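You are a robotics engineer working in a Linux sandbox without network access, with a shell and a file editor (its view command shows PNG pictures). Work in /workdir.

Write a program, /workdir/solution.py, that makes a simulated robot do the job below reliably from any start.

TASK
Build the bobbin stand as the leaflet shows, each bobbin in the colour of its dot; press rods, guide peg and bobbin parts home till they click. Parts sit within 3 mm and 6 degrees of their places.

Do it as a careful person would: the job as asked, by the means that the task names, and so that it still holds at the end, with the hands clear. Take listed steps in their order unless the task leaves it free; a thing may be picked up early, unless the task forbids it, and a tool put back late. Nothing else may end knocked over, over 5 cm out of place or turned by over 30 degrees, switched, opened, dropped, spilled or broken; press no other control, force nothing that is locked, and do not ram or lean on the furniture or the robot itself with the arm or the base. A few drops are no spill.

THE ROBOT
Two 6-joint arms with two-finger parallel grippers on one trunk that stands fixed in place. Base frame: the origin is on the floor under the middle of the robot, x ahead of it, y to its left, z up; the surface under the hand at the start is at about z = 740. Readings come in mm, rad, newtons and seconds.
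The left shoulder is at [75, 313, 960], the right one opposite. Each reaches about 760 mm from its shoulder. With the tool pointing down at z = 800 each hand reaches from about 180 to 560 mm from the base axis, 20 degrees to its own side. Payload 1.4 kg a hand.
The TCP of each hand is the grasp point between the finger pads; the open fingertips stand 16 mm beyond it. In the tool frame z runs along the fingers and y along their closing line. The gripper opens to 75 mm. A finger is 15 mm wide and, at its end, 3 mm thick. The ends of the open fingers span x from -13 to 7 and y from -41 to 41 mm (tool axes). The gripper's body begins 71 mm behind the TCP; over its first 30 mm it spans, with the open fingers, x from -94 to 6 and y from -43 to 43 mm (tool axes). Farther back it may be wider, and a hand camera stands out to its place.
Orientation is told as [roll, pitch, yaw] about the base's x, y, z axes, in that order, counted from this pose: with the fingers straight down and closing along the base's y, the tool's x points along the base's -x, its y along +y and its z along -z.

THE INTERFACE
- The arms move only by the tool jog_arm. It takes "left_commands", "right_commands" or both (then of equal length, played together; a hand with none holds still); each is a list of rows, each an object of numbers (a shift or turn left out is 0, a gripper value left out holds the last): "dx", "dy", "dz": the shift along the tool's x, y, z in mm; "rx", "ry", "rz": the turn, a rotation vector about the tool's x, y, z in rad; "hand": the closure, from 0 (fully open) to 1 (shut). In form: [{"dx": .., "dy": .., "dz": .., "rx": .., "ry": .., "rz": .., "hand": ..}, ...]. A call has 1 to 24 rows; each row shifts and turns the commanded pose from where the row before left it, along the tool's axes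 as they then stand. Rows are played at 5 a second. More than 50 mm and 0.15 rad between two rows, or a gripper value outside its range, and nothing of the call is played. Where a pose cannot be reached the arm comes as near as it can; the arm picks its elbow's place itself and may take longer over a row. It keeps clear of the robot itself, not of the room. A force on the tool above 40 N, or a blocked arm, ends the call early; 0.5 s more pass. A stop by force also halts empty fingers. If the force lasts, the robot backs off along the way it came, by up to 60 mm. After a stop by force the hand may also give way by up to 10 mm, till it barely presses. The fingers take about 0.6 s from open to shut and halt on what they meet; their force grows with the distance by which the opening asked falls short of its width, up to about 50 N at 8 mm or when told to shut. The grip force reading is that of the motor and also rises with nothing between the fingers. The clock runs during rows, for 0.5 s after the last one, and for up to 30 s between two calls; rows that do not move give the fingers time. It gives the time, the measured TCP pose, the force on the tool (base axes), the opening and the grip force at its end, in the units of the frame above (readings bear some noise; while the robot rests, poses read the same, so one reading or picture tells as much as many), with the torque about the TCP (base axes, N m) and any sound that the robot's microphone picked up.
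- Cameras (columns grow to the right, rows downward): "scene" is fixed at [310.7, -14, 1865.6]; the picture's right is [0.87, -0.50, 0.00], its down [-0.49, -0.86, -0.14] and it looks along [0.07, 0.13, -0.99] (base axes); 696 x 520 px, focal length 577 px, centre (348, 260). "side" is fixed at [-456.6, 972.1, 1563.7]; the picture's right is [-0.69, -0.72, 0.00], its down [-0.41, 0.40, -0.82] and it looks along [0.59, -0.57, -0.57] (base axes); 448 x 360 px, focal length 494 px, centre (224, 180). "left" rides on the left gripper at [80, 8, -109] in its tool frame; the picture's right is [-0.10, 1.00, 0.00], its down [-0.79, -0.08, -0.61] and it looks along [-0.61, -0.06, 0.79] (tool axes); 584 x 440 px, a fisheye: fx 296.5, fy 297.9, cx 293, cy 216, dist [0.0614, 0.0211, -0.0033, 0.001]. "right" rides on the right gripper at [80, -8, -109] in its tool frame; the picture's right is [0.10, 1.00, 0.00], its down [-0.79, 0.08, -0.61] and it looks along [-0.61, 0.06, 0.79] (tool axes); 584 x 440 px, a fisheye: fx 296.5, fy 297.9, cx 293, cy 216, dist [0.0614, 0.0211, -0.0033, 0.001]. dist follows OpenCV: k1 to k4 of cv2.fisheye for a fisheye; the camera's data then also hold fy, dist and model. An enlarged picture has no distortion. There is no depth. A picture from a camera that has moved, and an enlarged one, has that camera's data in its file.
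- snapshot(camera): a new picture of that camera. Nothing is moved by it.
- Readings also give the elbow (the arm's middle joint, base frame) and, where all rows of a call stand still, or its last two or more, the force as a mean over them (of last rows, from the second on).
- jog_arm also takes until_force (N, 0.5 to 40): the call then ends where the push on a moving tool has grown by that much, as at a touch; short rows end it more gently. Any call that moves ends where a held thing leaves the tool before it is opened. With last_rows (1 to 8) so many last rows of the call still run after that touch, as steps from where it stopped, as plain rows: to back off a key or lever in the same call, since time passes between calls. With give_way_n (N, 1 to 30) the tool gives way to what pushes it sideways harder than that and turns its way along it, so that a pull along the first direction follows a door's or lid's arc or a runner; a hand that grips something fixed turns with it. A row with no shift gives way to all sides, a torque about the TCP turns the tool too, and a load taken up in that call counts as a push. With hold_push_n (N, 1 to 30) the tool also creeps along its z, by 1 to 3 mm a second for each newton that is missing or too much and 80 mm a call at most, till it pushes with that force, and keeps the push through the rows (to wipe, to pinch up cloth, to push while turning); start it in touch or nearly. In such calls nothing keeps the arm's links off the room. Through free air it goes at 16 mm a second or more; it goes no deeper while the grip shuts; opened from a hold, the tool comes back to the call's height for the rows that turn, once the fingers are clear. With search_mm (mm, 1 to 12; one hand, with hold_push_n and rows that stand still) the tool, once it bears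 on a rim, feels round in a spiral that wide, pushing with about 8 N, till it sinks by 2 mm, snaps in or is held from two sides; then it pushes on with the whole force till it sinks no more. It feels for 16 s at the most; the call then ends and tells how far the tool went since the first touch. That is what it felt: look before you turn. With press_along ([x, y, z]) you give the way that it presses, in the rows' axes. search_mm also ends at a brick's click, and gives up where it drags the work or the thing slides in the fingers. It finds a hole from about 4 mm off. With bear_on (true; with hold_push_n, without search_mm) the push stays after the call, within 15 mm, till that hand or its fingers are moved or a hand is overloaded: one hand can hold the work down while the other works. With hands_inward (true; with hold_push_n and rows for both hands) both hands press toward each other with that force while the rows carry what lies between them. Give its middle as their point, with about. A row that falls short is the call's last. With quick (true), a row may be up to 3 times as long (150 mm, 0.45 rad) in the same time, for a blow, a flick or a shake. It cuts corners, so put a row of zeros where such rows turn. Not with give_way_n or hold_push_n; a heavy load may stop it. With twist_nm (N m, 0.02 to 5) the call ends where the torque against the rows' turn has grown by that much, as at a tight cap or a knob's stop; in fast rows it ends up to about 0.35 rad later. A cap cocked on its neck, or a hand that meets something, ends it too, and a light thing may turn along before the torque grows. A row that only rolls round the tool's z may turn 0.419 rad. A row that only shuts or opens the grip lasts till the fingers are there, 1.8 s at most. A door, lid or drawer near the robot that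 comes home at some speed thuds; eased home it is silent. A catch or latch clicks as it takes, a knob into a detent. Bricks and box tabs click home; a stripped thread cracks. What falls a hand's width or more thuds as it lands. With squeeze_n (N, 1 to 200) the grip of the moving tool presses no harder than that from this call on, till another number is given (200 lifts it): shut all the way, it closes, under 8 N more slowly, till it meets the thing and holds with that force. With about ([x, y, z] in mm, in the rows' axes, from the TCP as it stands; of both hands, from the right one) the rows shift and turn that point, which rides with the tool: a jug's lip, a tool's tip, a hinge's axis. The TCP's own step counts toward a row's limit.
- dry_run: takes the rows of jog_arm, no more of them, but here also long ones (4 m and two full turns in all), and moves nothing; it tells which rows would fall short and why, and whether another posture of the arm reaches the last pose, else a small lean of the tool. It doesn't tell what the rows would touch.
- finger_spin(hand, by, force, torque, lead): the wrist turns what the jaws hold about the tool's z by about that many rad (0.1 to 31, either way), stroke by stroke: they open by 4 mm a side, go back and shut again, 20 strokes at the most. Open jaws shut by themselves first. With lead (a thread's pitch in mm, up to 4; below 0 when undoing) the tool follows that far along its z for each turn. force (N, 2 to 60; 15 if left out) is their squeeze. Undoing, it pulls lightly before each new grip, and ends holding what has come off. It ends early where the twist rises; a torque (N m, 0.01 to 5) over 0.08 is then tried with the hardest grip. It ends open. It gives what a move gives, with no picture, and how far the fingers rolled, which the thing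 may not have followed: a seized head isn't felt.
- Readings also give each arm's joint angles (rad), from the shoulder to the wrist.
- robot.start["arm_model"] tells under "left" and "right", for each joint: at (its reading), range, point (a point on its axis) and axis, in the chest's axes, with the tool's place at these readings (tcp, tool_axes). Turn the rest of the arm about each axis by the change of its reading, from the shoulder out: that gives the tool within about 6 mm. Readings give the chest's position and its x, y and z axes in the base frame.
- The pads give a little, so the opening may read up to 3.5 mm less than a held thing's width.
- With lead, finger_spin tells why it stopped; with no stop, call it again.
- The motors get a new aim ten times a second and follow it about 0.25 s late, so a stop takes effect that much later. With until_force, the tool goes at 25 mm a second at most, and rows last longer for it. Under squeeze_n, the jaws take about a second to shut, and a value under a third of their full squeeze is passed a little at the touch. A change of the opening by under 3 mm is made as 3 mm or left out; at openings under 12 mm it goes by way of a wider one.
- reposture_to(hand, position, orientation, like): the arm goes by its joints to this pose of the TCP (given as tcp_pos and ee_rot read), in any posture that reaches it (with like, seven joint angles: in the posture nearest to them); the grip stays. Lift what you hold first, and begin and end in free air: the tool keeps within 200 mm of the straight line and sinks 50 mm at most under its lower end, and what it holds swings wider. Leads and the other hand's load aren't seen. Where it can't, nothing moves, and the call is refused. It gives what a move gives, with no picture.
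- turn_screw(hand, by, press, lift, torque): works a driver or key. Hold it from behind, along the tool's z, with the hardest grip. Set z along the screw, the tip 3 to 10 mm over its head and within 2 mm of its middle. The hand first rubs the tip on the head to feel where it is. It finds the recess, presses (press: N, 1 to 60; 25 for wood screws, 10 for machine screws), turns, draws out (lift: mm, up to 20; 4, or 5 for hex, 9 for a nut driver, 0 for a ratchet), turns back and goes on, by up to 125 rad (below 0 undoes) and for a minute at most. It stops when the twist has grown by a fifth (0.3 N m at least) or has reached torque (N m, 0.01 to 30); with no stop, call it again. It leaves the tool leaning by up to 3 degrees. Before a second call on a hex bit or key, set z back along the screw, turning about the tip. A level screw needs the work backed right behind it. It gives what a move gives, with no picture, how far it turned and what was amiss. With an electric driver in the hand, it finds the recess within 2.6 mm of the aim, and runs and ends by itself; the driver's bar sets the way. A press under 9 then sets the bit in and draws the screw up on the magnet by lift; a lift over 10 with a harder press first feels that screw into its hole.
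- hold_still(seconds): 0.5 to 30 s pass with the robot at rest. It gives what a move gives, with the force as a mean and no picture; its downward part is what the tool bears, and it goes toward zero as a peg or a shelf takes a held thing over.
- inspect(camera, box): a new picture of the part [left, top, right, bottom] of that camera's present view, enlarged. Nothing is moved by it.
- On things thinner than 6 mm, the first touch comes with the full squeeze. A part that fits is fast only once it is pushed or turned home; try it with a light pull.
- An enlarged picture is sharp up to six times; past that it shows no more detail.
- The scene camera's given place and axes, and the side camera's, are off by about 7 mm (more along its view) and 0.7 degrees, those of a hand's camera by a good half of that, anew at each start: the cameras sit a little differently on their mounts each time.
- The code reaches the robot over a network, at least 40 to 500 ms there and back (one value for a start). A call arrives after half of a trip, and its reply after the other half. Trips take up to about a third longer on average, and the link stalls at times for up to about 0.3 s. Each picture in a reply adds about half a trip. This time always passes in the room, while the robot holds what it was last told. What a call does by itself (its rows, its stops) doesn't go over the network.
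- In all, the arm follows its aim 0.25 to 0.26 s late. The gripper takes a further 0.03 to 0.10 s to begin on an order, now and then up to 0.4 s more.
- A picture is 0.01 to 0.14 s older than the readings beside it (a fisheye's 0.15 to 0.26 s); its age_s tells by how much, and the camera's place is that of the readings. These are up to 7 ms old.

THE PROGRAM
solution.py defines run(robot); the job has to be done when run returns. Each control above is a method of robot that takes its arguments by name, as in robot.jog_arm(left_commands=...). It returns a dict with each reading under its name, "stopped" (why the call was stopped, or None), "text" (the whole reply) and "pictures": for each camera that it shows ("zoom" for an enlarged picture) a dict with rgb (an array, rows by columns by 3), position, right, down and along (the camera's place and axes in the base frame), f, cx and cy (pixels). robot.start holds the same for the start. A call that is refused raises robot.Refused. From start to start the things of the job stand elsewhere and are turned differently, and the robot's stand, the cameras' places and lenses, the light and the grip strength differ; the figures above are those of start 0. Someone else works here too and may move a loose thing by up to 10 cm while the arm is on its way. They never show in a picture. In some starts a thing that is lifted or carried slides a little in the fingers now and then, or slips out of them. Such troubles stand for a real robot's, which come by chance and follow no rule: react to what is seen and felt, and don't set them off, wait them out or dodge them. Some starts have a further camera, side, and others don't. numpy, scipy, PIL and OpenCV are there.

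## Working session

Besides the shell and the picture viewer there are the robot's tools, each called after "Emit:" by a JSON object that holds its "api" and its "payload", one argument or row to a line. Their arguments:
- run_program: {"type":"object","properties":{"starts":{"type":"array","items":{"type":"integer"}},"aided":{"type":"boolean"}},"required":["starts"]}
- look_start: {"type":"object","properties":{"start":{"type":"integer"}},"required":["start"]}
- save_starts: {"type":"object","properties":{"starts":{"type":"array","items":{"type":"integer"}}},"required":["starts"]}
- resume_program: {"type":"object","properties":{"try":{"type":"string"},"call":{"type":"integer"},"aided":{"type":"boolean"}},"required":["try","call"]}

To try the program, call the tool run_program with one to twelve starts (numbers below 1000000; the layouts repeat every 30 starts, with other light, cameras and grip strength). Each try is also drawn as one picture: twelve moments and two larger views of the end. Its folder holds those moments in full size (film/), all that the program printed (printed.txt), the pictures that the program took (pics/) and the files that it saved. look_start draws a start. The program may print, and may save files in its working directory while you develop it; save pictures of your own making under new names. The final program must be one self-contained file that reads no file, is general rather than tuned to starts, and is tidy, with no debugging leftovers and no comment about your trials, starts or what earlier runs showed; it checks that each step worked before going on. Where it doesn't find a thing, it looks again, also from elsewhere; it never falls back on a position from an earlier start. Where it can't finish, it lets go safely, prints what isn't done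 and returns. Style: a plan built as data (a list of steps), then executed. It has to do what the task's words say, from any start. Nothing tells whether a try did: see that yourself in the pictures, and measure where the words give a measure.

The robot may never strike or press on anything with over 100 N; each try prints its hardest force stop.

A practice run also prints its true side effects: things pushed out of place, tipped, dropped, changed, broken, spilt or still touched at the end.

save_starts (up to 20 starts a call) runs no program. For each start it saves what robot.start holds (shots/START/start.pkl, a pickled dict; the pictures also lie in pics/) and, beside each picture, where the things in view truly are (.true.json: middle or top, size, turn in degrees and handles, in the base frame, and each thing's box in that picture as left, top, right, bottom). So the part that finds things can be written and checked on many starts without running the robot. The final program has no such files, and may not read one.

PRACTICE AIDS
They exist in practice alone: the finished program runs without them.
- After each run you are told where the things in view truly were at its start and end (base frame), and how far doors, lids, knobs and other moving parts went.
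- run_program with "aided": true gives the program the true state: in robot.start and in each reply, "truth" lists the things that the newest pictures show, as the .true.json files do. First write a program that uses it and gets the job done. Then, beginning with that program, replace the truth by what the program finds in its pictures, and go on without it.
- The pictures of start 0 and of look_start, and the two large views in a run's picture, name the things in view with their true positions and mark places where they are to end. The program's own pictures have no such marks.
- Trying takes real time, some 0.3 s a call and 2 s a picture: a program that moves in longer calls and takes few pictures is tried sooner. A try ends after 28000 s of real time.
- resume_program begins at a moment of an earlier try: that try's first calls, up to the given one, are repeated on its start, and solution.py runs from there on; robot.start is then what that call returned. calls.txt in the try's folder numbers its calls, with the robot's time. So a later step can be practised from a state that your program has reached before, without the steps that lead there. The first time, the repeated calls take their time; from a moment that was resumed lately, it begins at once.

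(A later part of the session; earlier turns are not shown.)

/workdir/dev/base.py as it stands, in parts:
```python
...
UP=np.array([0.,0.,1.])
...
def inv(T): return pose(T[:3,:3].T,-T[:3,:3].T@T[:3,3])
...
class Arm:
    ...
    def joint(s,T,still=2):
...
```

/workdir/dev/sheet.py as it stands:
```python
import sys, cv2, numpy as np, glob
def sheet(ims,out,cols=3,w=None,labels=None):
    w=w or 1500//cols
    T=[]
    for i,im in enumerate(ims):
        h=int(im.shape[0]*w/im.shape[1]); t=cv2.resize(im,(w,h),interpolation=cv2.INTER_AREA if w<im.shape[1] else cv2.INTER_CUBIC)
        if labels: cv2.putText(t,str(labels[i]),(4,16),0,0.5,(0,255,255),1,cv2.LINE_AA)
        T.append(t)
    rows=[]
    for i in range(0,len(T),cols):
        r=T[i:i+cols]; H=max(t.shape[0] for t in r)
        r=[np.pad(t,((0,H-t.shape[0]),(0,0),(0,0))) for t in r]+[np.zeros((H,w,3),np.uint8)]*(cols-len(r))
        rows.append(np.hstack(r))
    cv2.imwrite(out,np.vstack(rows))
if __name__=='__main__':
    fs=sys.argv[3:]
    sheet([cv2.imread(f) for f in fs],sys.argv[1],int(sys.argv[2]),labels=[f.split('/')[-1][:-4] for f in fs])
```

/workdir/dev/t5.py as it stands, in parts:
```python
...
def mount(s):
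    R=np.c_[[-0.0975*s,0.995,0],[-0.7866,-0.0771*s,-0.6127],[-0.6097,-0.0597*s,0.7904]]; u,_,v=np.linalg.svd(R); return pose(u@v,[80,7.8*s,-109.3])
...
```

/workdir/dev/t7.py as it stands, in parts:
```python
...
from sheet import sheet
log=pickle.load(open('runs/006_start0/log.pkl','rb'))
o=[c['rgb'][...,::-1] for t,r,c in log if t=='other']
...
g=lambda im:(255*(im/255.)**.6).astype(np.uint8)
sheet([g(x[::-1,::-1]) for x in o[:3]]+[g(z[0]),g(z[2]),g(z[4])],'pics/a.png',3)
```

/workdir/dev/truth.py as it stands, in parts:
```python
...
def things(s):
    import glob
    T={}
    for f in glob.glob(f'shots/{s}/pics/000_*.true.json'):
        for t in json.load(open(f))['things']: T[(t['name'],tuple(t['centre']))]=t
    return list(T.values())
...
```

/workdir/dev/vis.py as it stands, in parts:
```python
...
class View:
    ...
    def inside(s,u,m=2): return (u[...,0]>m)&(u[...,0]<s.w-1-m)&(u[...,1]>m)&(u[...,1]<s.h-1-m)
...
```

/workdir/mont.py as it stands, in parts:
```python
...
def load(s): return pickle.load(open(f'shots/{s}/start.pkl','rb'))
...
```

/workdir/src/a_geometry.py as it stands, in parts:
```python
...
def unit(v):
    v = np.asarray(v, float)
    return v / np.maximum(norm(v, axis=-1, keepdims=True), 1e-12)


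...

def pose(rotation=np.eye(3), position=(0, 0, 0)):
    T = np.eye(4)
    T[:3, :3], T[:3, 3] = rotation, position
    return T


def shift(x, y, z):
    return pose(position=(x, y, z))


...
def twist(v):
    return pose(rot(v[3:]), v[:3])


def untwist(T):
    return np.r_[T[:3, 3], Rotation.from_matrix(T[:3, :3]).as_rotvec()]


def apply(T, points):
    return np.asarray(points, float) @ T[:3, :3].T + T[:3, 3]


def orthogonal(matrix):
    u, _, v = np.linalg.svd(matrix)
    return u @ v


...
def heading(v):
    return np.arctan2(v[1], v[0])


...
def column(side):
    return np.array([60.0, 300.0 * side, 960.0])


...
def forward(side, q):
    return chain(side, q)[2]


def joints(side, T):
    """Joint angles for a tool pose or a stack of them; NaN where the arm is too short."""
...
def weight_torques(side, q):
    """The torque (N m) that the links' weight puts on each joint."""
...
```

```bash
cd /workdir; cat > src/b_shapes.py <<'EOF'


# -------------------------------------------------------------------- shapes

class Shape:
    """A solid made of convex pieces, with the edges that a camera can see of it."""

    def __init__(self):
        self.pieces, self.rings, self.lines, self.flanks = [], [], [], []

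    def hull(self, corners):
        corners = np.asarray(corners, float)
        self.pieces.append((np.unique(ConvexHull(corners).equations.round(6), axis=0), corners))
        return self

    def box(self, low, high, edges=True):
        corners = np.array(list(itertools.product(*zip(low, high))), float)
        if edges:
            self.lines += [(a, b) for a, b in itertools.combinations(corners, 2) if (a != b).sum() == 1]
        return self.hull(corners)

    def turned(self, *profile):
        """Adds a convex piece of revolution about z, given by (radius, height) from below."""
        self.flanks += list(zip(profile, profile[1:]))
        return self.hull(np.vstack([circle((0, 0, z), r, 20)[0] for r, z in profile]))

    def circles(self, *rings, at=(0, 0)):
        self.rings += [(np.array([*at, z], float), r) for r, z in rings]
        return self

    def edges(self, eye, step):
        """Points and tangents along all edges and along the outline as seen from eye."""
        found = [circle(c, r, max(12, int(2 * np.pi * r / step))) for c, r in self.rings]
        lines = list(self.lines)
        for (r0, z0), (r1, z1) in self.flanks:
            cosine = (r0 + (r1 - r0) / (z1 - z0) * (eye[2] - z0)) / max(norm(eye[:2]), 1e-6)
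            if abs(cosine) < 1 and z1 - z0 > 1.5:
                for a in heading(eye) + np.arccos(cosine) * np.array([-1, 1]):
                    lines.append([np.array([r * np.cos(a), r * np.sin(a), z]) for r, z in ((r0, z0), (r1, z1))])
        for a, b in lines:
            n = max(2, int(norm(b - a) / step))
            found.append((a + np.outer((np.arange(n) + 0.5) / n, b - a), np.tile(unit(b - a), (n, 1))))
        return tuple(np.vstack(part) for part in zip(*found))

    def hides(self, eye, points, grow=0.0):
        """Which of the points lie behind the solid as seen from eye."""
        hidden = np.zeros(len(points), bool)
        rays = points - eye
        for planes, _ in self.pieces:
            outside, slope = planes[:, :3] @ eye + planes[:, 3] - grow, rays @ planes[:, :3].T
            meet = -outside / np.where(np.abs(slope) < 1e-9, 1e-9, slope)
            enter = np.where(slope < 0, meet, 0).max(1)
            hidden |= enter < np.minimum(np.where(slope < 0, 1, meet).min(1), 1)
        return hidden

    def distance(self, points):
        """A lower bound of each point's distance from the solid; negative inside."""
        return np.min([(points @ p[:, :3].T + p[:, 3]).max(1) for p, _ in self.pieces], 0)

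    def corners(self):
        return np.vstack([corners for _, corners in self.pieces])


def circle(centre, radius, n):
    a = np.arange(n) * 2 * np.pi / n
    out = np.c_[np.cos(a), np.sin(a), 0 * a]
    return centre + radius * out, np.cross(UP, out)


ROD_HOLES = [np.array([x, 16.0, 0]) for x in (-88, 0, 88)]
DOTS = [np.array([x, -40.0, 0.5]) for x in (-88, 0, 88)]
PEG_HOLE = np.array([44.0, -40.0, 0])


def plank_shape():
    shape = Shape().box((-135, -60, -30), (135, 60, 0), edges=False).circles((5.1, 0), at=PEG_HOLE[:2])
    top = np.array([[-135, -60, 0], [135, -60, 0], [135, 60, 0], [-135, 60, 0]], float)
    shape.lines += list(zip(top, np.roll(top, 1, 0)))
    for hole, dot in zip(ROD_HOLES, DOTS):
        shape.circles((4.6, 0), at=hole[:2]).circles((9, dot[2]), at=dot[:2])
    return shape


PLANK = plank_shape()
EOF
cat > src/c_vision.py <<'EOF'


# -------------------------------------------------------------------- vision

class View:
    """A picture with its lens and the pose of its camera."""

    def __init__(self, picture, camera=None):
        self.rgb = picture["rgb"].astype(np.float32)
        self.light = (self.rgb / 255) ** 2.2
        self.size = np.array(self.rgb.shape[1::-1])
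        told = pose(orthogonal(np.array([picture[k] for k in ("right", "down", "along")]).T), picture["position"])
        self.camera = told if camera is None else camera
        self.fisheye = picture.get("dist")
        self.focal = np.array([picture["f"], picture.get("fy", picture["f"])])
        self.centre = np.array([picture["cx"], picture["cy"]]) - (0.5 if self.fisheye is None else 0.7)

    def project(self, points, camera=None):
        X = apply(inv(self.camera if camera is None else camera), points)
        if self.fisheye is None:
            return self.centre + self.focal * X[..., :2] / np.maximum(X[..., 2:], 1e-3)
        r = np.maximum(norm(X[..., :2], axis=-1, keepdims=True), 1e-9)
        off = np.arctan2(r, X[..., 2:])
        return self.centre + self.focal * X[..., :2] * off * np.polyval([*self.fisheye[::-1], 1], off ** 2) / r

    def shows(self, pixels, border=3):
        return ((pixels > border) & (pixels < self.size - 1 - border)).all(-1)

    def sample(self, image, pixels):
        grid = np.asarray(pixels, np.float32).reshape(-1, 2)
        rows = np.resize(grid, (len(grid) // 1024 + 1, 1024, 2))
        values = cv2.remap(image, rows, None, cv2.INTER_LINEAR, borderMode=cv2.BORDER_REPLICATE)
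        return values.reshape((-1,) + image.shape[2:])[:len(grid)].reshape(pixels.shape[:-1] + image.shape[2:])

    def contrast(self, pixels, normals, reach):
        """The strength of edges along each normal, in half pixels from -reach to reach."""
        along = np.arange(-reach - 0.75, reach + 1, 0.5)
        line = pixels[:, None] + along[:, None] * normals[:, None]
        tangents = (normals[:, ::-1] * [1, -1])[:, None]
        light = sum(self.sample(self.light, line + k * tangents) for k in (-2, -1, 0, 1, 2)) / 5
        level = cv2.blur(light.max(-1), (12, 1))[:, 1:-2]
        return norm(light[:, 3:] - light[:, :-3], axis=-1) * 77 / (level + 0.01) ** 0.545


class Body:
    """A shape at a pose. spread is how far it may be off, as a covariance about pivot."""

    def __init__(self, shape, at, spread=None, pivot=(0, 0, 0)):
        self.shape, self.pose, self.spread, self.pivot = shape, at, spread, np.asarray(pivot, float)
        self.match = self.seen = 0.0

    def hides(self, eye, points, grow):
        back = inv(self.pose)
        return self.shape.hides(apply(back, eye), apply(back, points), grow)


def spread(mm, degrees, axes=np.eye(3)):
    both = np.kron(np.eye(2), axes)
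    return both @ np.diag(np.r_[np.ones(3) * mm, np.radians(np.ones(3) * degrees)] ** 2) @ both.T


def visible_edges(view, body, others):
    """The body's edge points in sight: places, pixels, normals, and normal pixels per mm."""
    eye = view.camera[:3, 3]
    local_eye = apply(inv(body.pose), eye)
    step = np.clip(7 * norm(local_eye) / view.focal[0], 1.2, 6)
    points, tangents = body.shape.edges(local_eye, step)
    keep = ~body.shape.hides(local_eye, points, -0.15)
    points, tangents = apply(body.pose, points[keep]), tangents[keep] @ body.pose[:3, :3].T
    keep = view.shows(view.project(points)) & (norm(np.cross(tangents, unit(points - eye)), axis=1) > 0.15)
    for other in others:
        if other is not body and keep.any():
            keep[keep] = ~other.hides(eye, points[keep], 0.3)
    points, tangents = points[keep], tangents[keep]
    pixels = view.project(points)
    slopes = np.stack([view.project(points + 0.01 * e) - pixels for e in np.eye(3)], -1) / 0.01
    normals = unit(np.einsum("nij,nj->ni", slopes, tangents))[:, ::-1] * [1, -1]
    return points, pixels, normals, np.einsum("ni,nij->nj", normals, slopes)


def edge_peaks(strength):
    """Sub-pixel places of the peaks in each row of strength, and their weights (0 elsewhere)."""
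    a, b, c = strength[:, :-2], strength[:, 1:-1], strength[:, 2:]
    places = (np.arange(b.shape[1]) - (b.shape[1] - 1) / 2) / 2
    places = places + 0.25 * np.clip((a - c) / np.minimum(a - 2 * b + c, -1e-6), -1, 1)
    nearby = cv2.dilate(b, np.ones((1, 17)))
    return places, ((b >= a) & (b > c)) * b ** 2 / (b ** 2 + 7.0 ** 2) * np.sqrt(b / (nearby + 1e-6))


def best_guess(slopes, weights, mean, covariance, rng):
    """A random search, narrowing step by step, for the shift that lays most points on edges."""
    prior, middle, rows = np.linalg.inv(covariance), (weights.shape[1] - 1) / 2, np.arange(len(slopes))
    centres, scatter = mean[None], covariance
    for _ in range(7):
        width = np.clip(0.5 * np.sqrt(np.median(np.einsum("ni,ij,nj->n", slopes, scatter, slopes))), 1, 12)
        kernel = np.exp(-0.5 * (np.arange(-int(2 * width), int(2 * width) + 1) / width) ** 2)
        padded = np.pad(weights, ((0, 0), (len(kernel) // 2,) * 2))
        score = np.max([k * padded[:, i:i + weights.shape[1]] for i, k in enumerate(kernel)], 0)
        tries = rng.multivariate_normal(0 * mean, scatter, 1200) + centres[rng.integers(len(centres), size=1200)]
        index = np.clip(np.rint(2 * tries @ slopes.T + middle).astype(int), 0, weights.shape[1] - 1)
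        merit = score[rows, index].sum(1) - 0.7 * np.einsum("ni,ij,nj->n", tries - mean, prior, tries - mean)
        centres = tries[np.argsort(-merit)[:40]]
        scatter = 0.15 * np.cov(centres.T) + 0.15 * scatter
    return centres[0]


def align(views, bodies, loose=(), reaches=(12, 4, 2, 2), search=False):
    """Moves the bodies that have a spread until their edges lie on those in the pictures.

    Bodies without a spread only hide things. loose lists (views, spread) of cameras that may
    move too. Sets each body's match (the share of its edges found) and its covariance.
    """
    free = [b for b in bodies if b.spread is not None]
    spreads = [b.spread for b in free] + [s for _, s in loose]
    n = 6 * len(spreads)
    covariance, total = np.zeros((n, n)), np.zeros(n)
    for i, s in enumerate(spreads):
        covariance[6 * i:6 * i + 6, 6 * i:6 * i + 6] = s
    prior = np.linalg.inv(covariance)
    for stage, reach in enumerate(reaches):
        pivots = [apply(b.pose, b.pivot) for b in free] + [group[0].camera[:3, 3] for group, _ in loose]
        slopes, strength, owner = [], [], []
        for view, (i, body) in itertools.product(views, enumerate(free)):
            points, pixels, normals, gain = visible_edges(view, body, bodies)
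            if len(points):
                block = np.zeros((len(points), n))
                movers = [(i, 1)] + [(len(free) + k, -1) for k, (group, _) in enumerate(loose) if view in group]
                for k, sign in movers:
                    block[:, 6 * k:6 * k + 6] = sign * np.c_[gain, np.cross(points - pivots[k], gain)]
                slopes.append(block)
                strength.append(view.contrast(pixels, normals, reach))
                owner += [i] * len(points)
        if len(owner) < 12:
            for body in free:
                body.match = body.seen = 0.0
            return
        slopes, owner = np.vstack(slopes), np.array(owner)
        places, weights = edge_peaks(np.vstack(strength))
        x, rows, widths = np.zeros(n), np.arange(len(owner)), np.geomspace(reach / 1.5, max(reach / 8, 0.4), 6)
        if search and stage == 0:
            thin = slice(None, None, len(owner) // 400 + 1)
            x = best_guess(slopes[thin], weights[thin], -total, covariance, np.random.default_rng(0))
            widths = (2, 1.5, 1)
        for width in widths:
            like = weights / (1 + ((places - (slopes @ x)[:, None]) / width) ** 2) ** 2
            pick = like.argmax(1)
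            w = 0.3 * like[rows, pick] / width ** 2
            information = slopes.T @ (slopes * w[:, None]) + prior
            x = np.linalg.solve(information, slopes.T @ (w * places[rows, pick]) - prior @ total)
        total += x
        moves = [shift(*p) @ twist(v) @ shift(*-p) for p, v in zip(pivots, x.reshape(-1, 6))]
        for body, move in zip(free, moves):
            body.pose = move @ body.pose
        for (group, _), move in zip(loose, moves[len(free):]):
            for view in group:
                view.camera = move @ view.camera
    hit = (np.abs(places[rows, pick] - slopes @ x) < 1.0) & (weights[rows, pick] > 0.3)
    for i, body in enumerate(free):
        body.seen = (owner == i).sum()
        body.match = hit[owner == i].sum() / max(body.seen, 1)
        body.covariance = np.linalg.inv(information)[6 * i:6 * i + 6, 6 * i:6 * i + 6]
EOF
cat > src/d_model.py <<'EOF'


# --------------------------------------------------------------- calibration

class ArmModel:
    """Where a tool truly is for given joint readings, learned from looks at the plank.

    The unknowns are the errors of the arm's base and of the hand, the joints' zero errors,
    their sag under the links' weight, and the play of the first joint.
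    """

    SCALE = np.r_[[8] * 3, [0.015] * 3, [3] * 3, [0.01] * 3, [0.025] * 6,
                  [0.001, 0.002, 0.008, 0.012, 0.004], 0.002]

    def __init__(self, side, mount):
        self.side, self.mount = side, mount
        self.errors, self.looks = np.zeros(len(self.SCALE)), []

    def parts(self, q, way, errors):
        e = errors * self.SCALE
        offsets = e[12:18] + np.r_[e[23] * way, e[18:23] * weight_torques(self.side, q)[1:]]
        return shift(*column(self.side)) @ twist(e[:6]) @ shift(*-column(self.side)), offsets, twist(e[6:12])

    def tool(self, q, way=0.0, errors=None):
        base, offsets, hand = self.parts(q, way, self.errors if errors is None else errors)
        return base @ forward(self.side, q + offsets) @ hand

    def readings(self, T, way=0.0):
        """The joint readings at which the tool truly has the pose T."""
        base, _, hand = self.parts(np.zeros(6), way, self.errors)
        q = true = joints(self.side, inv(base) @ T @ inv(hand))
        for _ in range(3):
            q = true - self.parts(q, way, self.errors)[1]
        return q

    def learn(self, q, way, camera, plank):
        """Adds a look in which the plank, seen from the pose camera, was aligned as the body plank."""
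        back = np.kron(np.eye(2), plank.pose[:3, :3].T)
        noise = back @ (plank.covariance + spread(0.4, 0.1)) @ back.T
        self.looks.append((q, way, inv(camera) @ plank.pose, np.linalg.cholesky(np.linalg.inv(noise)).T))

    def misfits(self, plank, errors):
        return np.array([weight @ untwist(inv(plank) @ self.tool(q, way, errors) @ self.mount @ seen)
                         for q, way, seen, weight in self.looks])

    def solve(self, plank):
        for _ in range(3):
            misfit = self.misfits(plank, self.errors)
            trust = np.repeat(1 / np.sqrt(1 + (misfit ** 2).sum(1) / 25), 6)
            slopes = np.array([(self.misfits(plank, self.errors + 1e-4 * e) - misfit).ravel() * trust / 1e-4
                               for e in np.eye(len(self.errors))])
            information = slopes @ slopes.T + np.eye(len(self.errors))
            self.errors = self.errors - np.linalg.solve(information, slopes @ (misfit.ravel() * trust) + self.errors)
        return norm(self.misfits(plank, self.errors), axis=1)
EOF
cat > dev/lib.py <<'EOF'
import glob, pickle, time, sys, json
for f in sorted(glob.glob('/workdir/src/[a-y]_*.py')): exec(compile(open(f).read(),f,'exec'))
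np.set_printoptions(precision=2, suppress=True, linewidth=170)
sys.path.insert(0,'/workdir/dev')
from sheet import sheet
def readT(r,n): return pose(Rotation.from_euler('xyz',r[n+'_ee_rot']).as_matrix()@FINGERS_DOWN,r[n+'_tcp_pos'])
def nominal(s):
    R=np.c_[[-0.0975*s,0.995,0],[-0.7866,-0.0771*s,-0.6127],[-0.6097,-0.0597*s,0.7904]]; return pose(orthogonal(R),[80,7.8*s,-109.3])
def draw(v,bodies,k=1,col=None,box=None):
    im=cv2.resize(np.clip(v.rgb[...,::-1],0,255).astype(np.uint8),None,fx=k,fy=k,interpolation=cv2.INTER_CUBIC)
    for i,b in enumerate(bodies):
        if not (b.shape.rings or b.shape.lines or b.shape.flanks): continue
        P,u,n,g=visible_edges(v,b,bodies)
        for p in u: cv2.circle(im,tuple(int(x*16) for x in (p+.5)*k-.5),10,col or [(0,255,0),(255,255,0),(0,255,255),(0,0,255)][i%4],-1,cv2.LINE_AA,4)
    return im
def deg(v): return np.r_[v[:3],np.degrees(v[3:])]
EOF
cat > dev/t10.py <<'EOF'
exec(open('dev/lib.py').read())
cal=pickle.load(open('dev/cal.pkl','rb')); M={}
for st in range(3):
  P,log=pickle.load(open(f'runs/005_start{st}/log.pkl','rb')); log=[l for l in log[1:] if 'zoom' not in l[0]]; Tp,rec=cal[st]
  for n,s in SIDES.items():
    m=ArmModel(s,nominal(s)); qp=None; t=time.time(); Q=[]
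    for (nn,r,c),x in zip(log,rec):
        if nn!=n: continue
        v=View(c); b=Body(PLANK,x[5],spread(5,3)); align([v],[b],reaches=(3,2)); Q.append(b.match)
        q=joints(s,readT(r,n)); m.learn(q,0 if qp is None else np.sign(q[0]-qp[0]),v.camera,b); qp=q
    L=m.looks; t1=time.time()
    m.looks=L[:10]; m.solve(Tp); m.solve(Tp); m.looks=L[10:]
    e=np.array([deg(untwist(inv(Tp)@m.tool(q,w)@m.mount@seen)) for q,w,seen,_ in m.looks]); print(st,n,'test rms',np.sqrt((e**2).mean(0)),'med',np.median(np.abs(e),0))
    m.looks=L; m.solve(Tp); r=m.solve(Tp); print('   match',np.round(np.median(Q),2),'chi',np.median(r).round(2),r.max().round(2),m.errors,round(t1-t,2),round(time.time()-t1,2)); M[st,n]=(m.side,m.mount,m.errors)
pickle.dump(M,open('dev/models.pkl','wb'))
EOF
python3 dev/t10.py
```

```text
0 left test rms [0.56 0.44 0.5  0.19 0.18 0.13] med [0.35 0.31 0.38 0.1  0.11 0.09]
   match 0.98 chi 1.64 3.8 [ 1.83  0.01 -0.27  0.1  -0.97 -0.02  0.15 -0.95  1.19  0.31  0.19  0.36  0.03  0.22  0.16  2.05 -0.06 -0.54  0.36  0.3   1.33  0.92  0.08 -0.74] 0.16 1.34
0 right test rms [1.21 0.74 0.57 0.25 0.09 0.06] med [0.37 0.27 0.42 0.09 0.05 0.05]
   match 0.99 chi 1.36 10.03 [ 1.02 -0.14 -0.12 -0.63 -0.75 -0.   -0.66  0.28  2.22 -0.07 -0.11  0.16 -0.    0.17 -0.1   1.57  0.1   0.49  0.31  0.11  0.69  0.7  -0.01 -0.73] 0.15 1.29
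1 left test rms [0.44 0.66 0.37 0.19 0.14 0.11] med [0.25 0.44 0.35 0.11 0.09 0.07]
   match 0.98 chi 1.56 3.63 [ 0.89  0.17  0.2   0.54 -1.15 -0.03 -0.93  0.02  2.23 -0.57 -0.75  0.71  0.05  0.21  0.37  0.09 -0.7  -1.79  0.38  0.73  0.69  0.88 -0.02 -0.59] 0.21 1.34
1 right test rms [0.83 0.54 0.57 0.14 0.18 0.09] med [0.33 0.24 0.41 0.09 0.1  0.06]
   match 0.99 chi 1.56 3.33 [ 1.55  0.07 -0.48 -0.21 -0.84 -0.17  1.97 -0.1   0.45 -0.43  1.53 -0.26 -0.28  0.03  0.17  2.32 -0.62 -0.69  0.57  0.38  0.68  1.01  0.04 -0.78] 0.19 1.28
2 left test rms [0.63 0.64 0.5  0.26 0.11 0.11] med [0.35 0.44 0.43 0.15 0.09 0.1 ]
   match 0.98 chi 1.8 2.88 [ 0.72 -0.43 -0.46  0.13 -0.9   0.18  0.88 -0.73  0.12  0.45 -0.04  0.35 -0.3  -0.22 -0.08  1.22 -0.45 -0.61  1.05  0.54  0.91  1.55  0.04 -0.67] 0.16 1.23
2 right test rms [0.56 0.42 0.42 0.09 0.11 0.12] med [0.31 0.24 0.38 0.08 0.08 0.08]
   match 0.99 chi 1.36 2.64 [ 0.91 -0.64  0.04 -0.39 -0.52  0.08  0.74 -0.31 -0.42 -0.03 -0.69 -0.69  0.13  0.3  -0.14  0.86 -0.82 -1.84  0.22 -0.14  0.76  0.8   0.01 -0.9 ] 0.15 1.32
```

```bash
cd /workdir; cat >> dev/lib.py <<'EOF'
def model(st,n):
    s,mt,e=pickle.load(open('/workdir/dev/models.pkl','rb'))[st,n]; m=ArmModel(s,mt); m.errors=e; return m
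def toolOf(m,r,n): return m.tool(joints(m.side,readT(r,n)))
EOF
cat > dev/t11.py <<'EOF'
exec(open('dev/lib.py').read())
log=pickle.load(open('runs/006_start0/log.pkl','rb')); L,R=model(0,'left'),model(0,'right')
ims=[]
for tag,r,c in log:
    if tag!='otherz': continue
    v=View(c,toolOf(L,r,'left')@L.mount); T=toolOf(R,r,'right'); eye=apply(inv(T),v.camera[:3,3]); print(eye)
    # rectify onto a plane of the tool frame
    k=5
    if len(ims)<2:
        if not ims: X,Z=np.meshgrid(np.arange(-110,110,1/k),np.arange(-120,30,1/k)); P=np.stack([X,0*X+37.5*np.sign(eye[1]),Z],-1); x0=-110
        else: X,Z=np.meshgrid(np.arange(-110,110,1/k),np.arange(-120,30,1/k)); P=np.stack([0*X,X,Z],-1)
        im=v.sample(v.rgb,v.project(apply(T,P)))[...,::-1]; im=(255*(np.clip(im,0,255)/255)**.55).astype(np.uint8).copy()
        for x in range(-110,110,10): cv2.line(im,((x+110)*k,0),((x+110)*k,750),(0,255,0) if x==0 else (120,120,0),1); cv2.putText(im,str(x),((x+110)*k,745),0,.4,(0,0,255))
        for z in range(-120,30,10): cv2.line(im,(0,(z+120)*k),(1100,(z+120)*k),(0,255,0) if z==0 else (120,120,0),1); cv2.putText(im,str(z),(0,(z+120)*k),0,.4,(0,0,255))
        ims.append(im)
cv2.imwrite('pics/a.png',np.vstack(ims))
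EOF
python3 dev/t11.py
```

```text
[  1.25 387.38 -42.87]
[-387.18   29.06  -49.54]
[301.34 245.25 -41.48]
[-266.53 -284.86  -44.05]
```

View /workdir/pics/a.png

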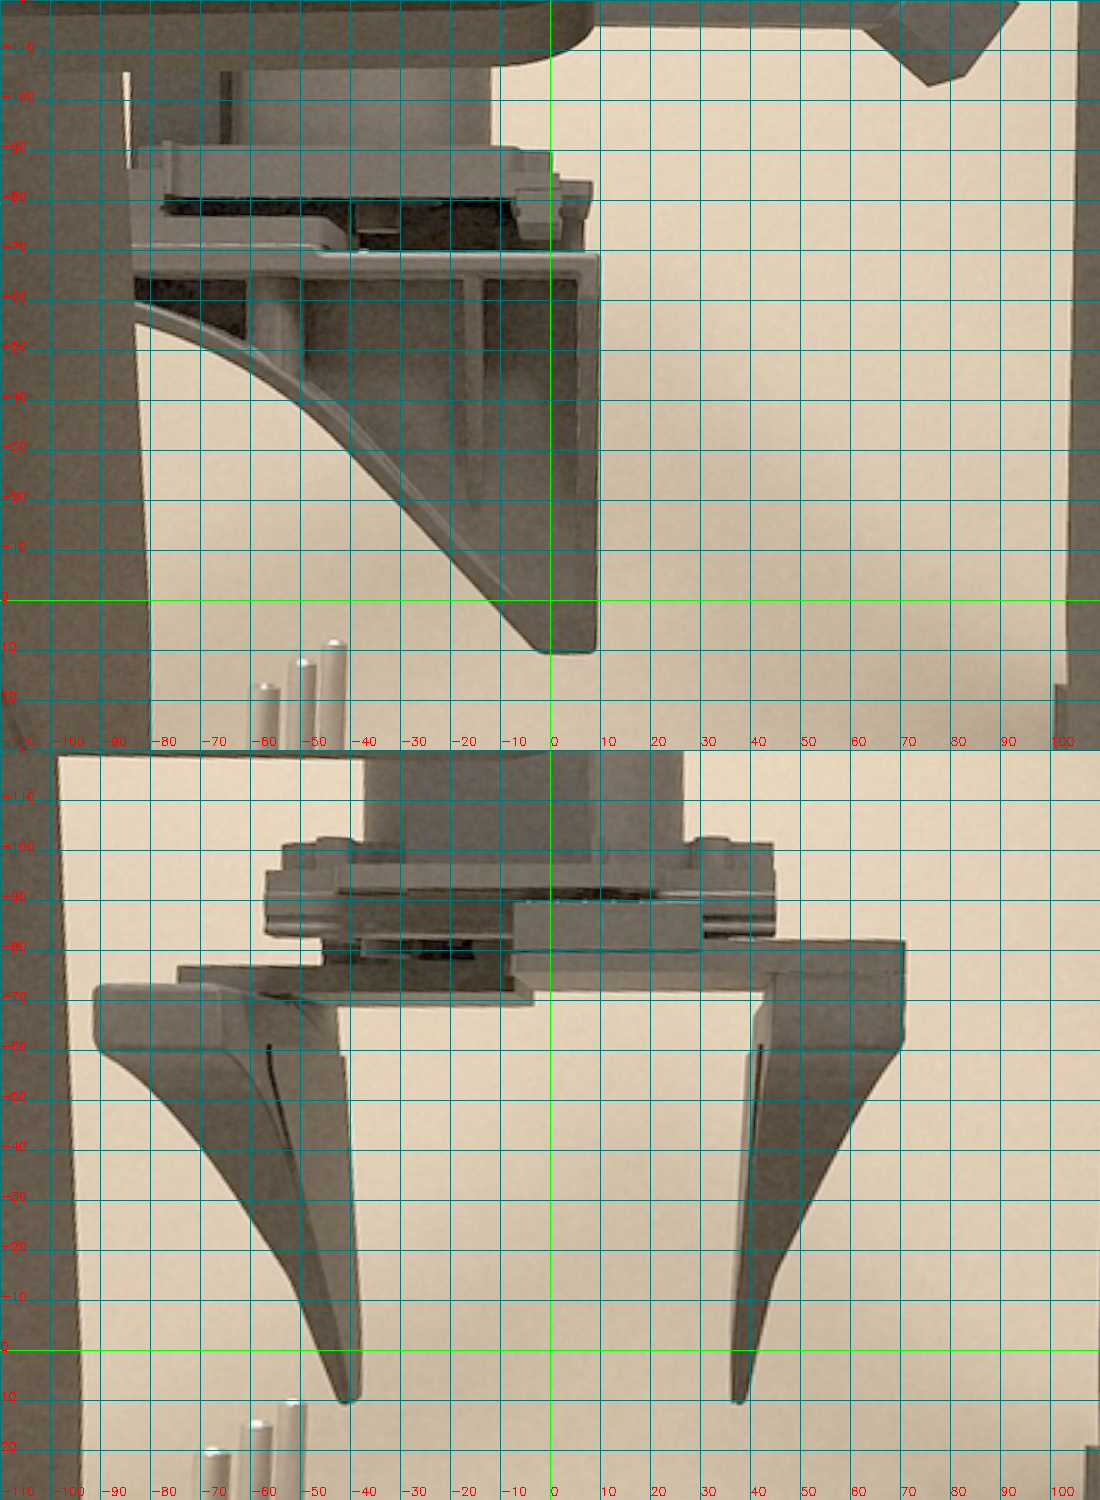

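```bash
cd /workdir; cat > dev/t12.py <<'EOF'
exec(open('dev/lib.py').read())
from scipy.optimize import least_squares
log=pickle.load(open('runs/006_start0/log.pkl','rb'))
def fingers(w,p):
    S=Shape(); xa,xb,yb,t0,t1,z1,t2,g=p
    for s in (1,-1):
        f=lambda x,y,z: np.array([x,s*(w/2+y+g),z])
        S.lines+=[(f(xa-1,0,15),f(xb,yb,-24)),(f(7,t0+.1,15),f(7,t1,z1+2)),(f(7,t1+.6,z1-3),f(7,t2,-45)),(f(xa,.7,16),f(xa,t0-.7,16)),(f(xa,.6,16),f(xa,t0-.6,16))]
    return S
p=np.array([-4,-42,0,3,7,-10,19,0.])
ims=[]
for n,s in SIDES.items():
    m=model(0,n); E=m.parts(np.zeros(6),0,m.errors)[2]
    for tag,r,c in log:
        if tag!='ownz'+n: continue
        w=r[n+'_grip_width']; v=View(c,pose(position=E[:3,3])@m.mount); b=Body(fingers(w,p),np.eye(4),spread(3,.4))
        align([v],[b],reaches=(12,4,2),search=True); print(n,w,b.match,deg(untwist(b.pose)))
        v.rgb=255*(v.rgb/255)**.6
        if w>70 or 15<w<25: ims.append(draw(v,[b],2))
sheet(ims,'pics/a.png',2,900)
EOF
python3 dev/t12.py
```

```text
left 75.0 0.5481481481481482 [-0.61  0.42 -1.36 -0.16 -0.34  0.05]
left 56.0 0.46794871794871795 [-0.62  0.41 -1.36 -0.1  -0.29 -0.05]
left 38.0 0.4375 [-0.58  0.45 -1.4  -0.01 -0.3   0.03]
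left 19.0 0.41304347826086957 [-0.46  0.47 -1.48 -0.06 -0.2   0.08]
left 0.0 0.4222222222222222 [-3.6   0.26 -1.98 -0.09 -0.15  0.27]
right 75.0 0.5522388059701493 [-0.06  0.1  -0.68  0.05 -0.27 -0.12]
right 56.0 0.4267515923566879 [-0.06  0.11 -0.71  0.1  -0.24 -0.03]
right 38.0 0.37988826815642457 [-0.05  0.05 -0.85 -0.09 -0.22 -0.09]
right 19.0 0.38421052631578945 [ 0.1   0.03 -0.92 -0.05 -0.24 -0.1 ]
right 0.0 0.40860215053763443 [ 2.15  1.82  1.45 -0.54  0.06  0.53]
```

View /workdir/pics/a.png

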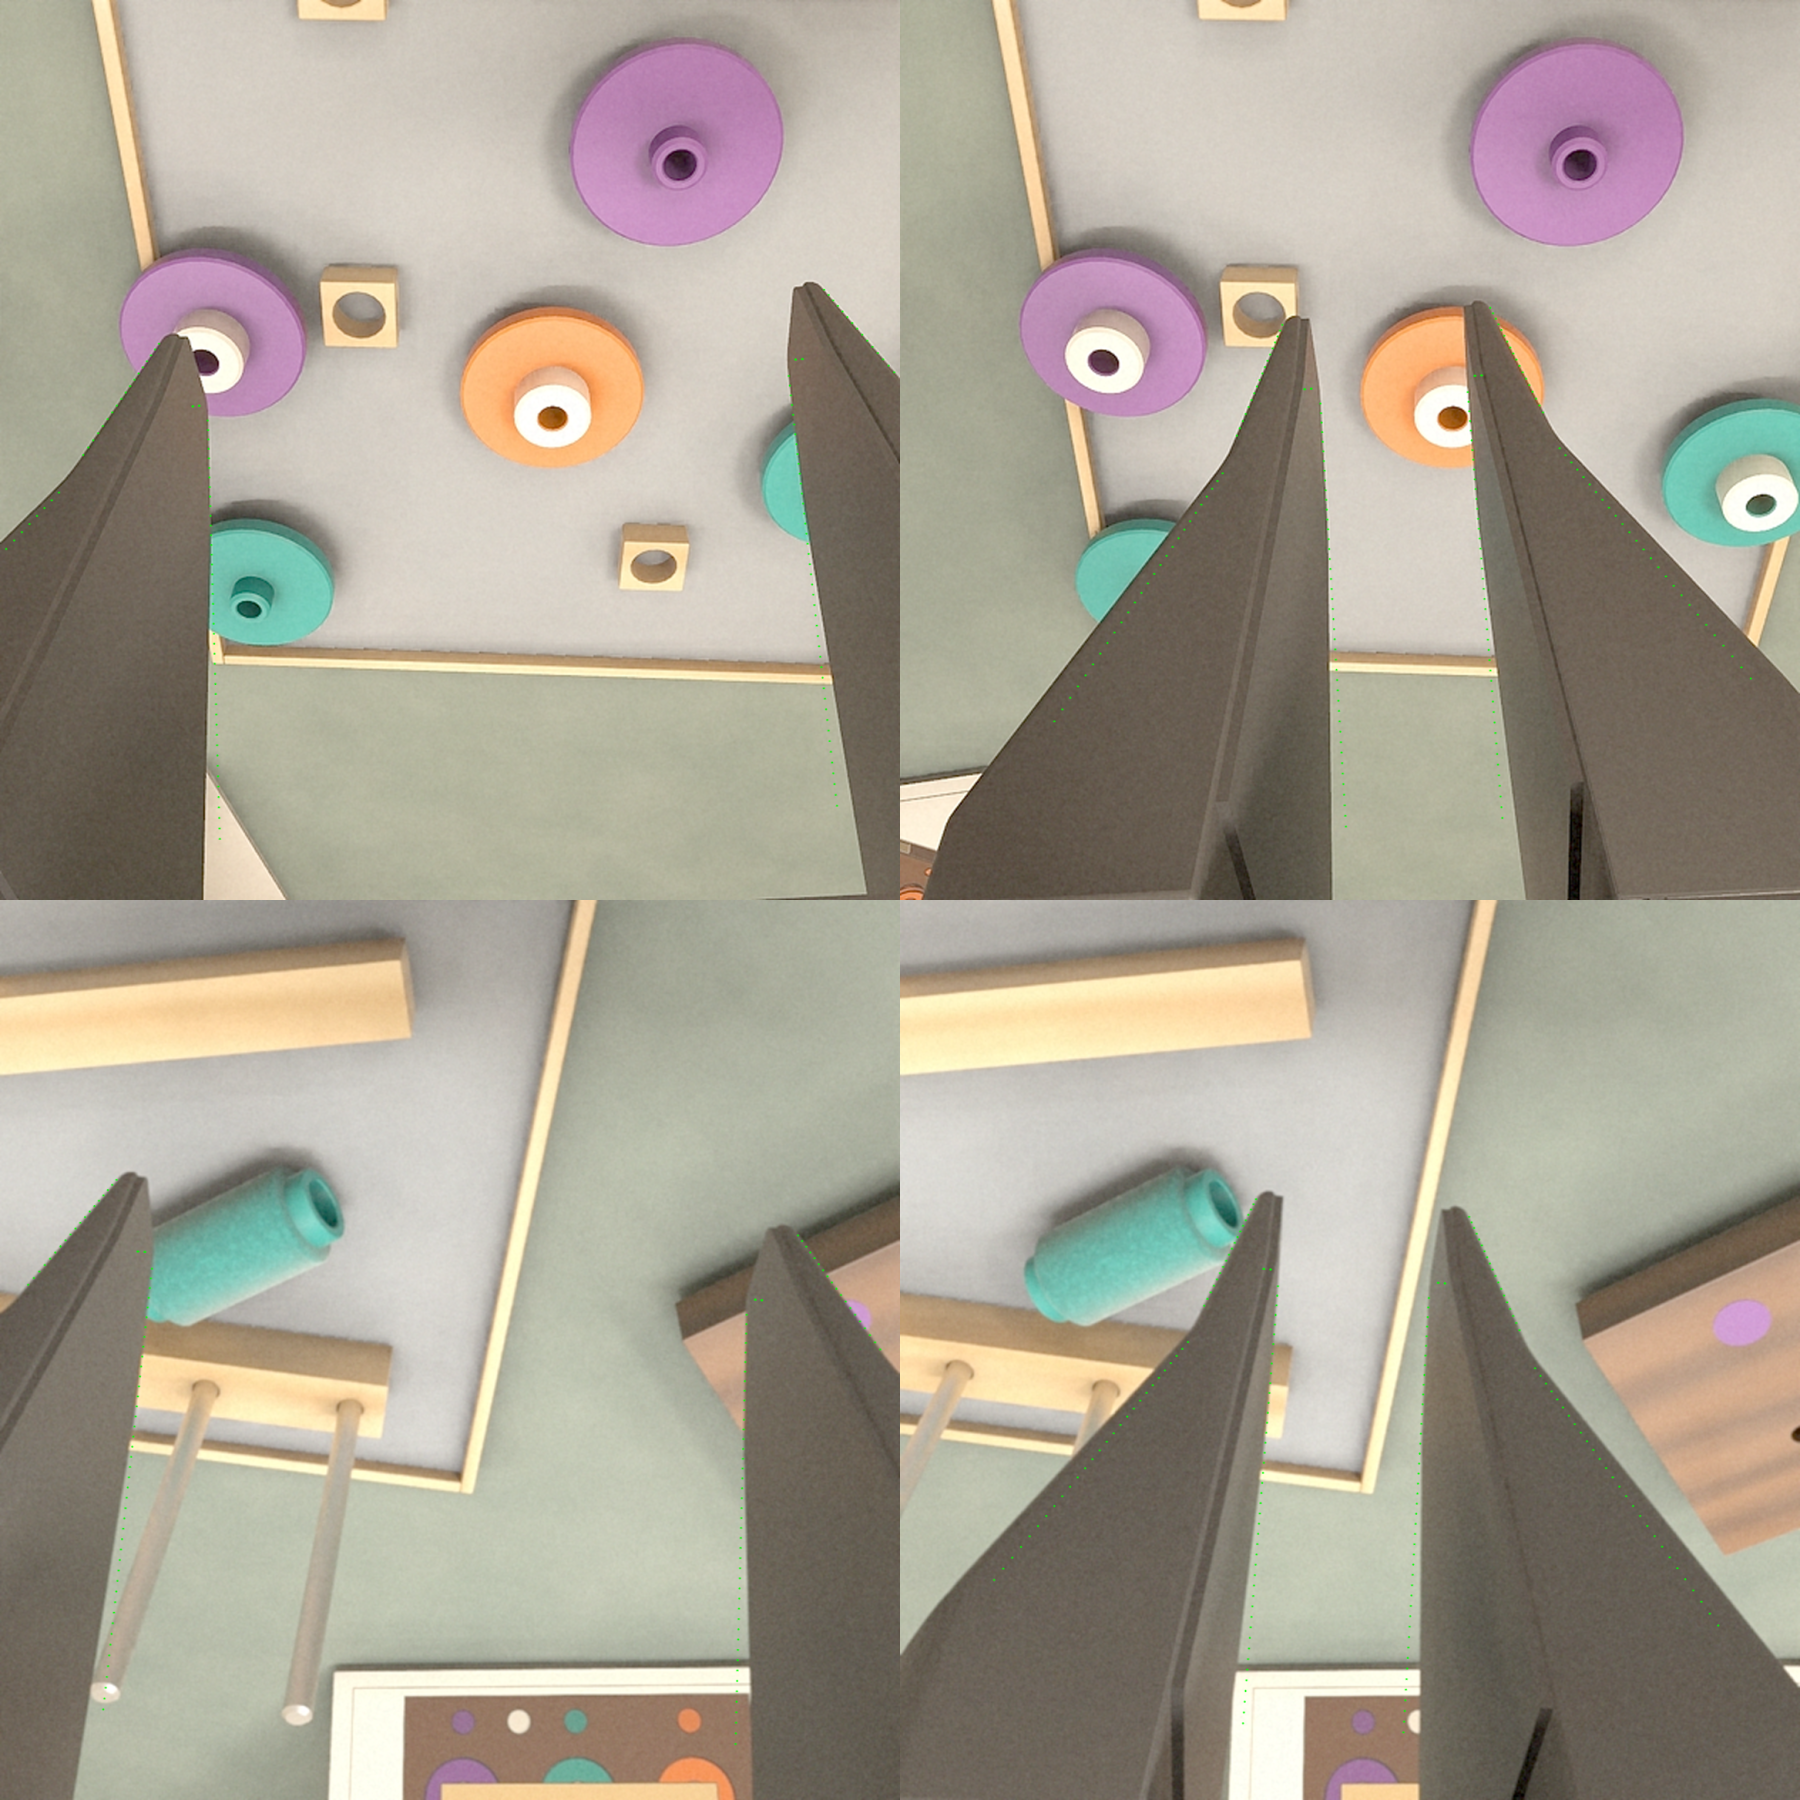

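```bash
cd /workdir; cat >> dev/lib.py <<'EOF'
def fit_params(make,p,sig,groups,reaches=(6,4,3,2,2,2)):
    """groups: list of (pose, spread, [(view,arg,occluders)]) ; make(p,arg)->Shape. returns p, poses"""
    p=np.array(p,float); p0=p.copy(); sig=np.ones(len(p))*sig; Ts=[g[0].copy() for g in groups]; n=len(p)+6*len(groups); tot=np.zeros(n)
    W=np.zeros((n,n)); W[:len(p),:len(p)]=np.diag(1/sig**2)
    for i,g in enumerate(groups): W[len(p)+6*i:len(p)+6*i+6,len(p)+6*i:len(p)+6*i+6]=np.linalg.inv(g[1])
    for reach in reaches:
        JJ=[];SS=[]
        for i,g in enumerate(groups):
            T=Ts[i]
            for v,arg,occ in g[2]:
                eye=apply(inv(T),v.camera[:3,3]); step=np.clip(5*norm(eye)/v.focal[0],.5,6); S=make(p,arg); P,D=S.edges(eye,step)
                dP=[]
                for e in np.eye(len(p)):
                    for h in (1e-4,-1e-4):
                        P2=make(p+h*e,arg).edges(eye,step)[0]
                        if len(P2)==len(P): break
                    dP.append((P2-P)/h@T[:3,:3].T if len(P2)==len(P) else 0*P)
                ok=~S.hides(eye,P,-.15); P=apply(T,P); D=D@T[:3,:3].T; u=v.project(P); ok&=v.shows(u)&(norm(np.cross(D,unit(P-v.camera[:3,3])),axis=1)>.15)
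                for o in occ: ok&=~o.hides(v.camera[:3,3],P,.3)
                if not ok.any(): continue
                P,D,u=P[ok],D[ok],u[ok]; sl=np.stack([v.project(P+.01*e)-u for e in np.eye(3)],-1)/.01
                nn=unit(np.einsum('nij,nj->ni',sl,D))[:,::-1]*[1,-1]; G=np.einsum('ni,nij->nj',nn,sl)
                J=np.zeros((len(P),n)); J[:,:len(p)]=np.array([(d[ok]*G).sum(1) for d in dP]).T; J[:,len(p)+6*i:len(p)+6*i+6]=np.c_[G,np.cross(P-T[:3,3],G)]
                JJ.append(J); SS.append(v.contrast(u,nn,reach))
        J=np.vstack(JJ); pl,wt=edge_peaks(np.vstack(SS)); x=np.zeros(n); I=np.arange(len(J))
        for wd in np.geomspace(reach/1.5,max(reach/8,.4),8):
            like=wt/(1+((pl-(J@x)[:,None])/wd)**2)**2; k=like.argmax(1); w=.3*like[I,k]/wd**2; H=J.T@(J*w[:,None])+W; x=np.linalg.solve(H,J.T@(w*pl[I,k])-W@tot)
        tot+=x; p+=x[:len(p)]
        for i in range(len(Ts)): c=Ts[i][:3,3].copy(); Ts[i]=shift(*c)@twist(x[len(p)+6*i:][:6])@shift(*-c)@Ts[i]
    print('match',((np.abs(pl[I,k]-J@x)<1)&(wt[I,k]>.3)).mean().round(2),'p',p,'\n   sd',np.sqrt(np.diag(np.linalg.inv(H)))[:len(p)])
    return p,Ts
EOF
cat > dev/t12.py <<'EOF'
exec(open('dev/lib.py').read())
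log=pickle.load(open('runs/006_start0/log.pkl','rb'))
def fingers(p,w):
    S=Shape(); xa,ya,xb,yb,t0,t1,t2,t3,zt,yt=p
    for s in (1,-1):
        f=lambda x,y,z: np.array([x,s*(w/2+y),z])
        S.lines+=[(f(xa,ya,14),f(xb,yb,-20)),(f(7,t0,14),f(7,t1,-7)),(f(7,t2,-13),f(7,t3,-45)),(f(6.3,.3,16),f(6.3,2.3,16)),(f(5,yt,16),f(-3,yt,16))]
    return S
p=np.array([-6,0,-38,1,3.2,6.7,8.2,20,16,0.])
G=[]
for n,s in SIDES.items():
    m=model(0,n); E=m.parts(np.zeros(6),0,m.errors)[2]
    G.append((np.eye(4),spread(2,.15),[(View(c,pose(position=E[:3,3])@m.mount),75*(1-h),[]) for (tag,r,c),h in zip([l for l in log if l[0]=='ownz'+n],(0,.25,.5,.75))]))
p,Ts=fit_params(fingers,p,[.2,1,.2,2,1,2,2,3,1,1],G,reaches=(12,8,6,4,3,2,2)); ims=[]
for g,T in zip(G,Ts):
    print(deg(untwist(T)))
    for v,w,_ in g[2][::3]:
        v.rgb=255*(v.rgb/255)**.6; ims.append(draw(v,[Body(fingers(p,w),T)],2))
sheet(ims,'pics/a.png',2,800)
EOF
python3 dev/t12.py
```

```text
match 0.81 p [ -5.97  -0.15 -37.89   1.56   3.3    7.04   8.38  21.84  16.     0.23] 
   sd [0.18 0.03 0.17 0.03 0.04 0.04 0.06 0.09 1.   0.03]
[-1.02  0.43 -0.13 -0.11 -0.04  0.15]
[-0.47  0.08  0.53  0.05  0.07 -0.23]
```

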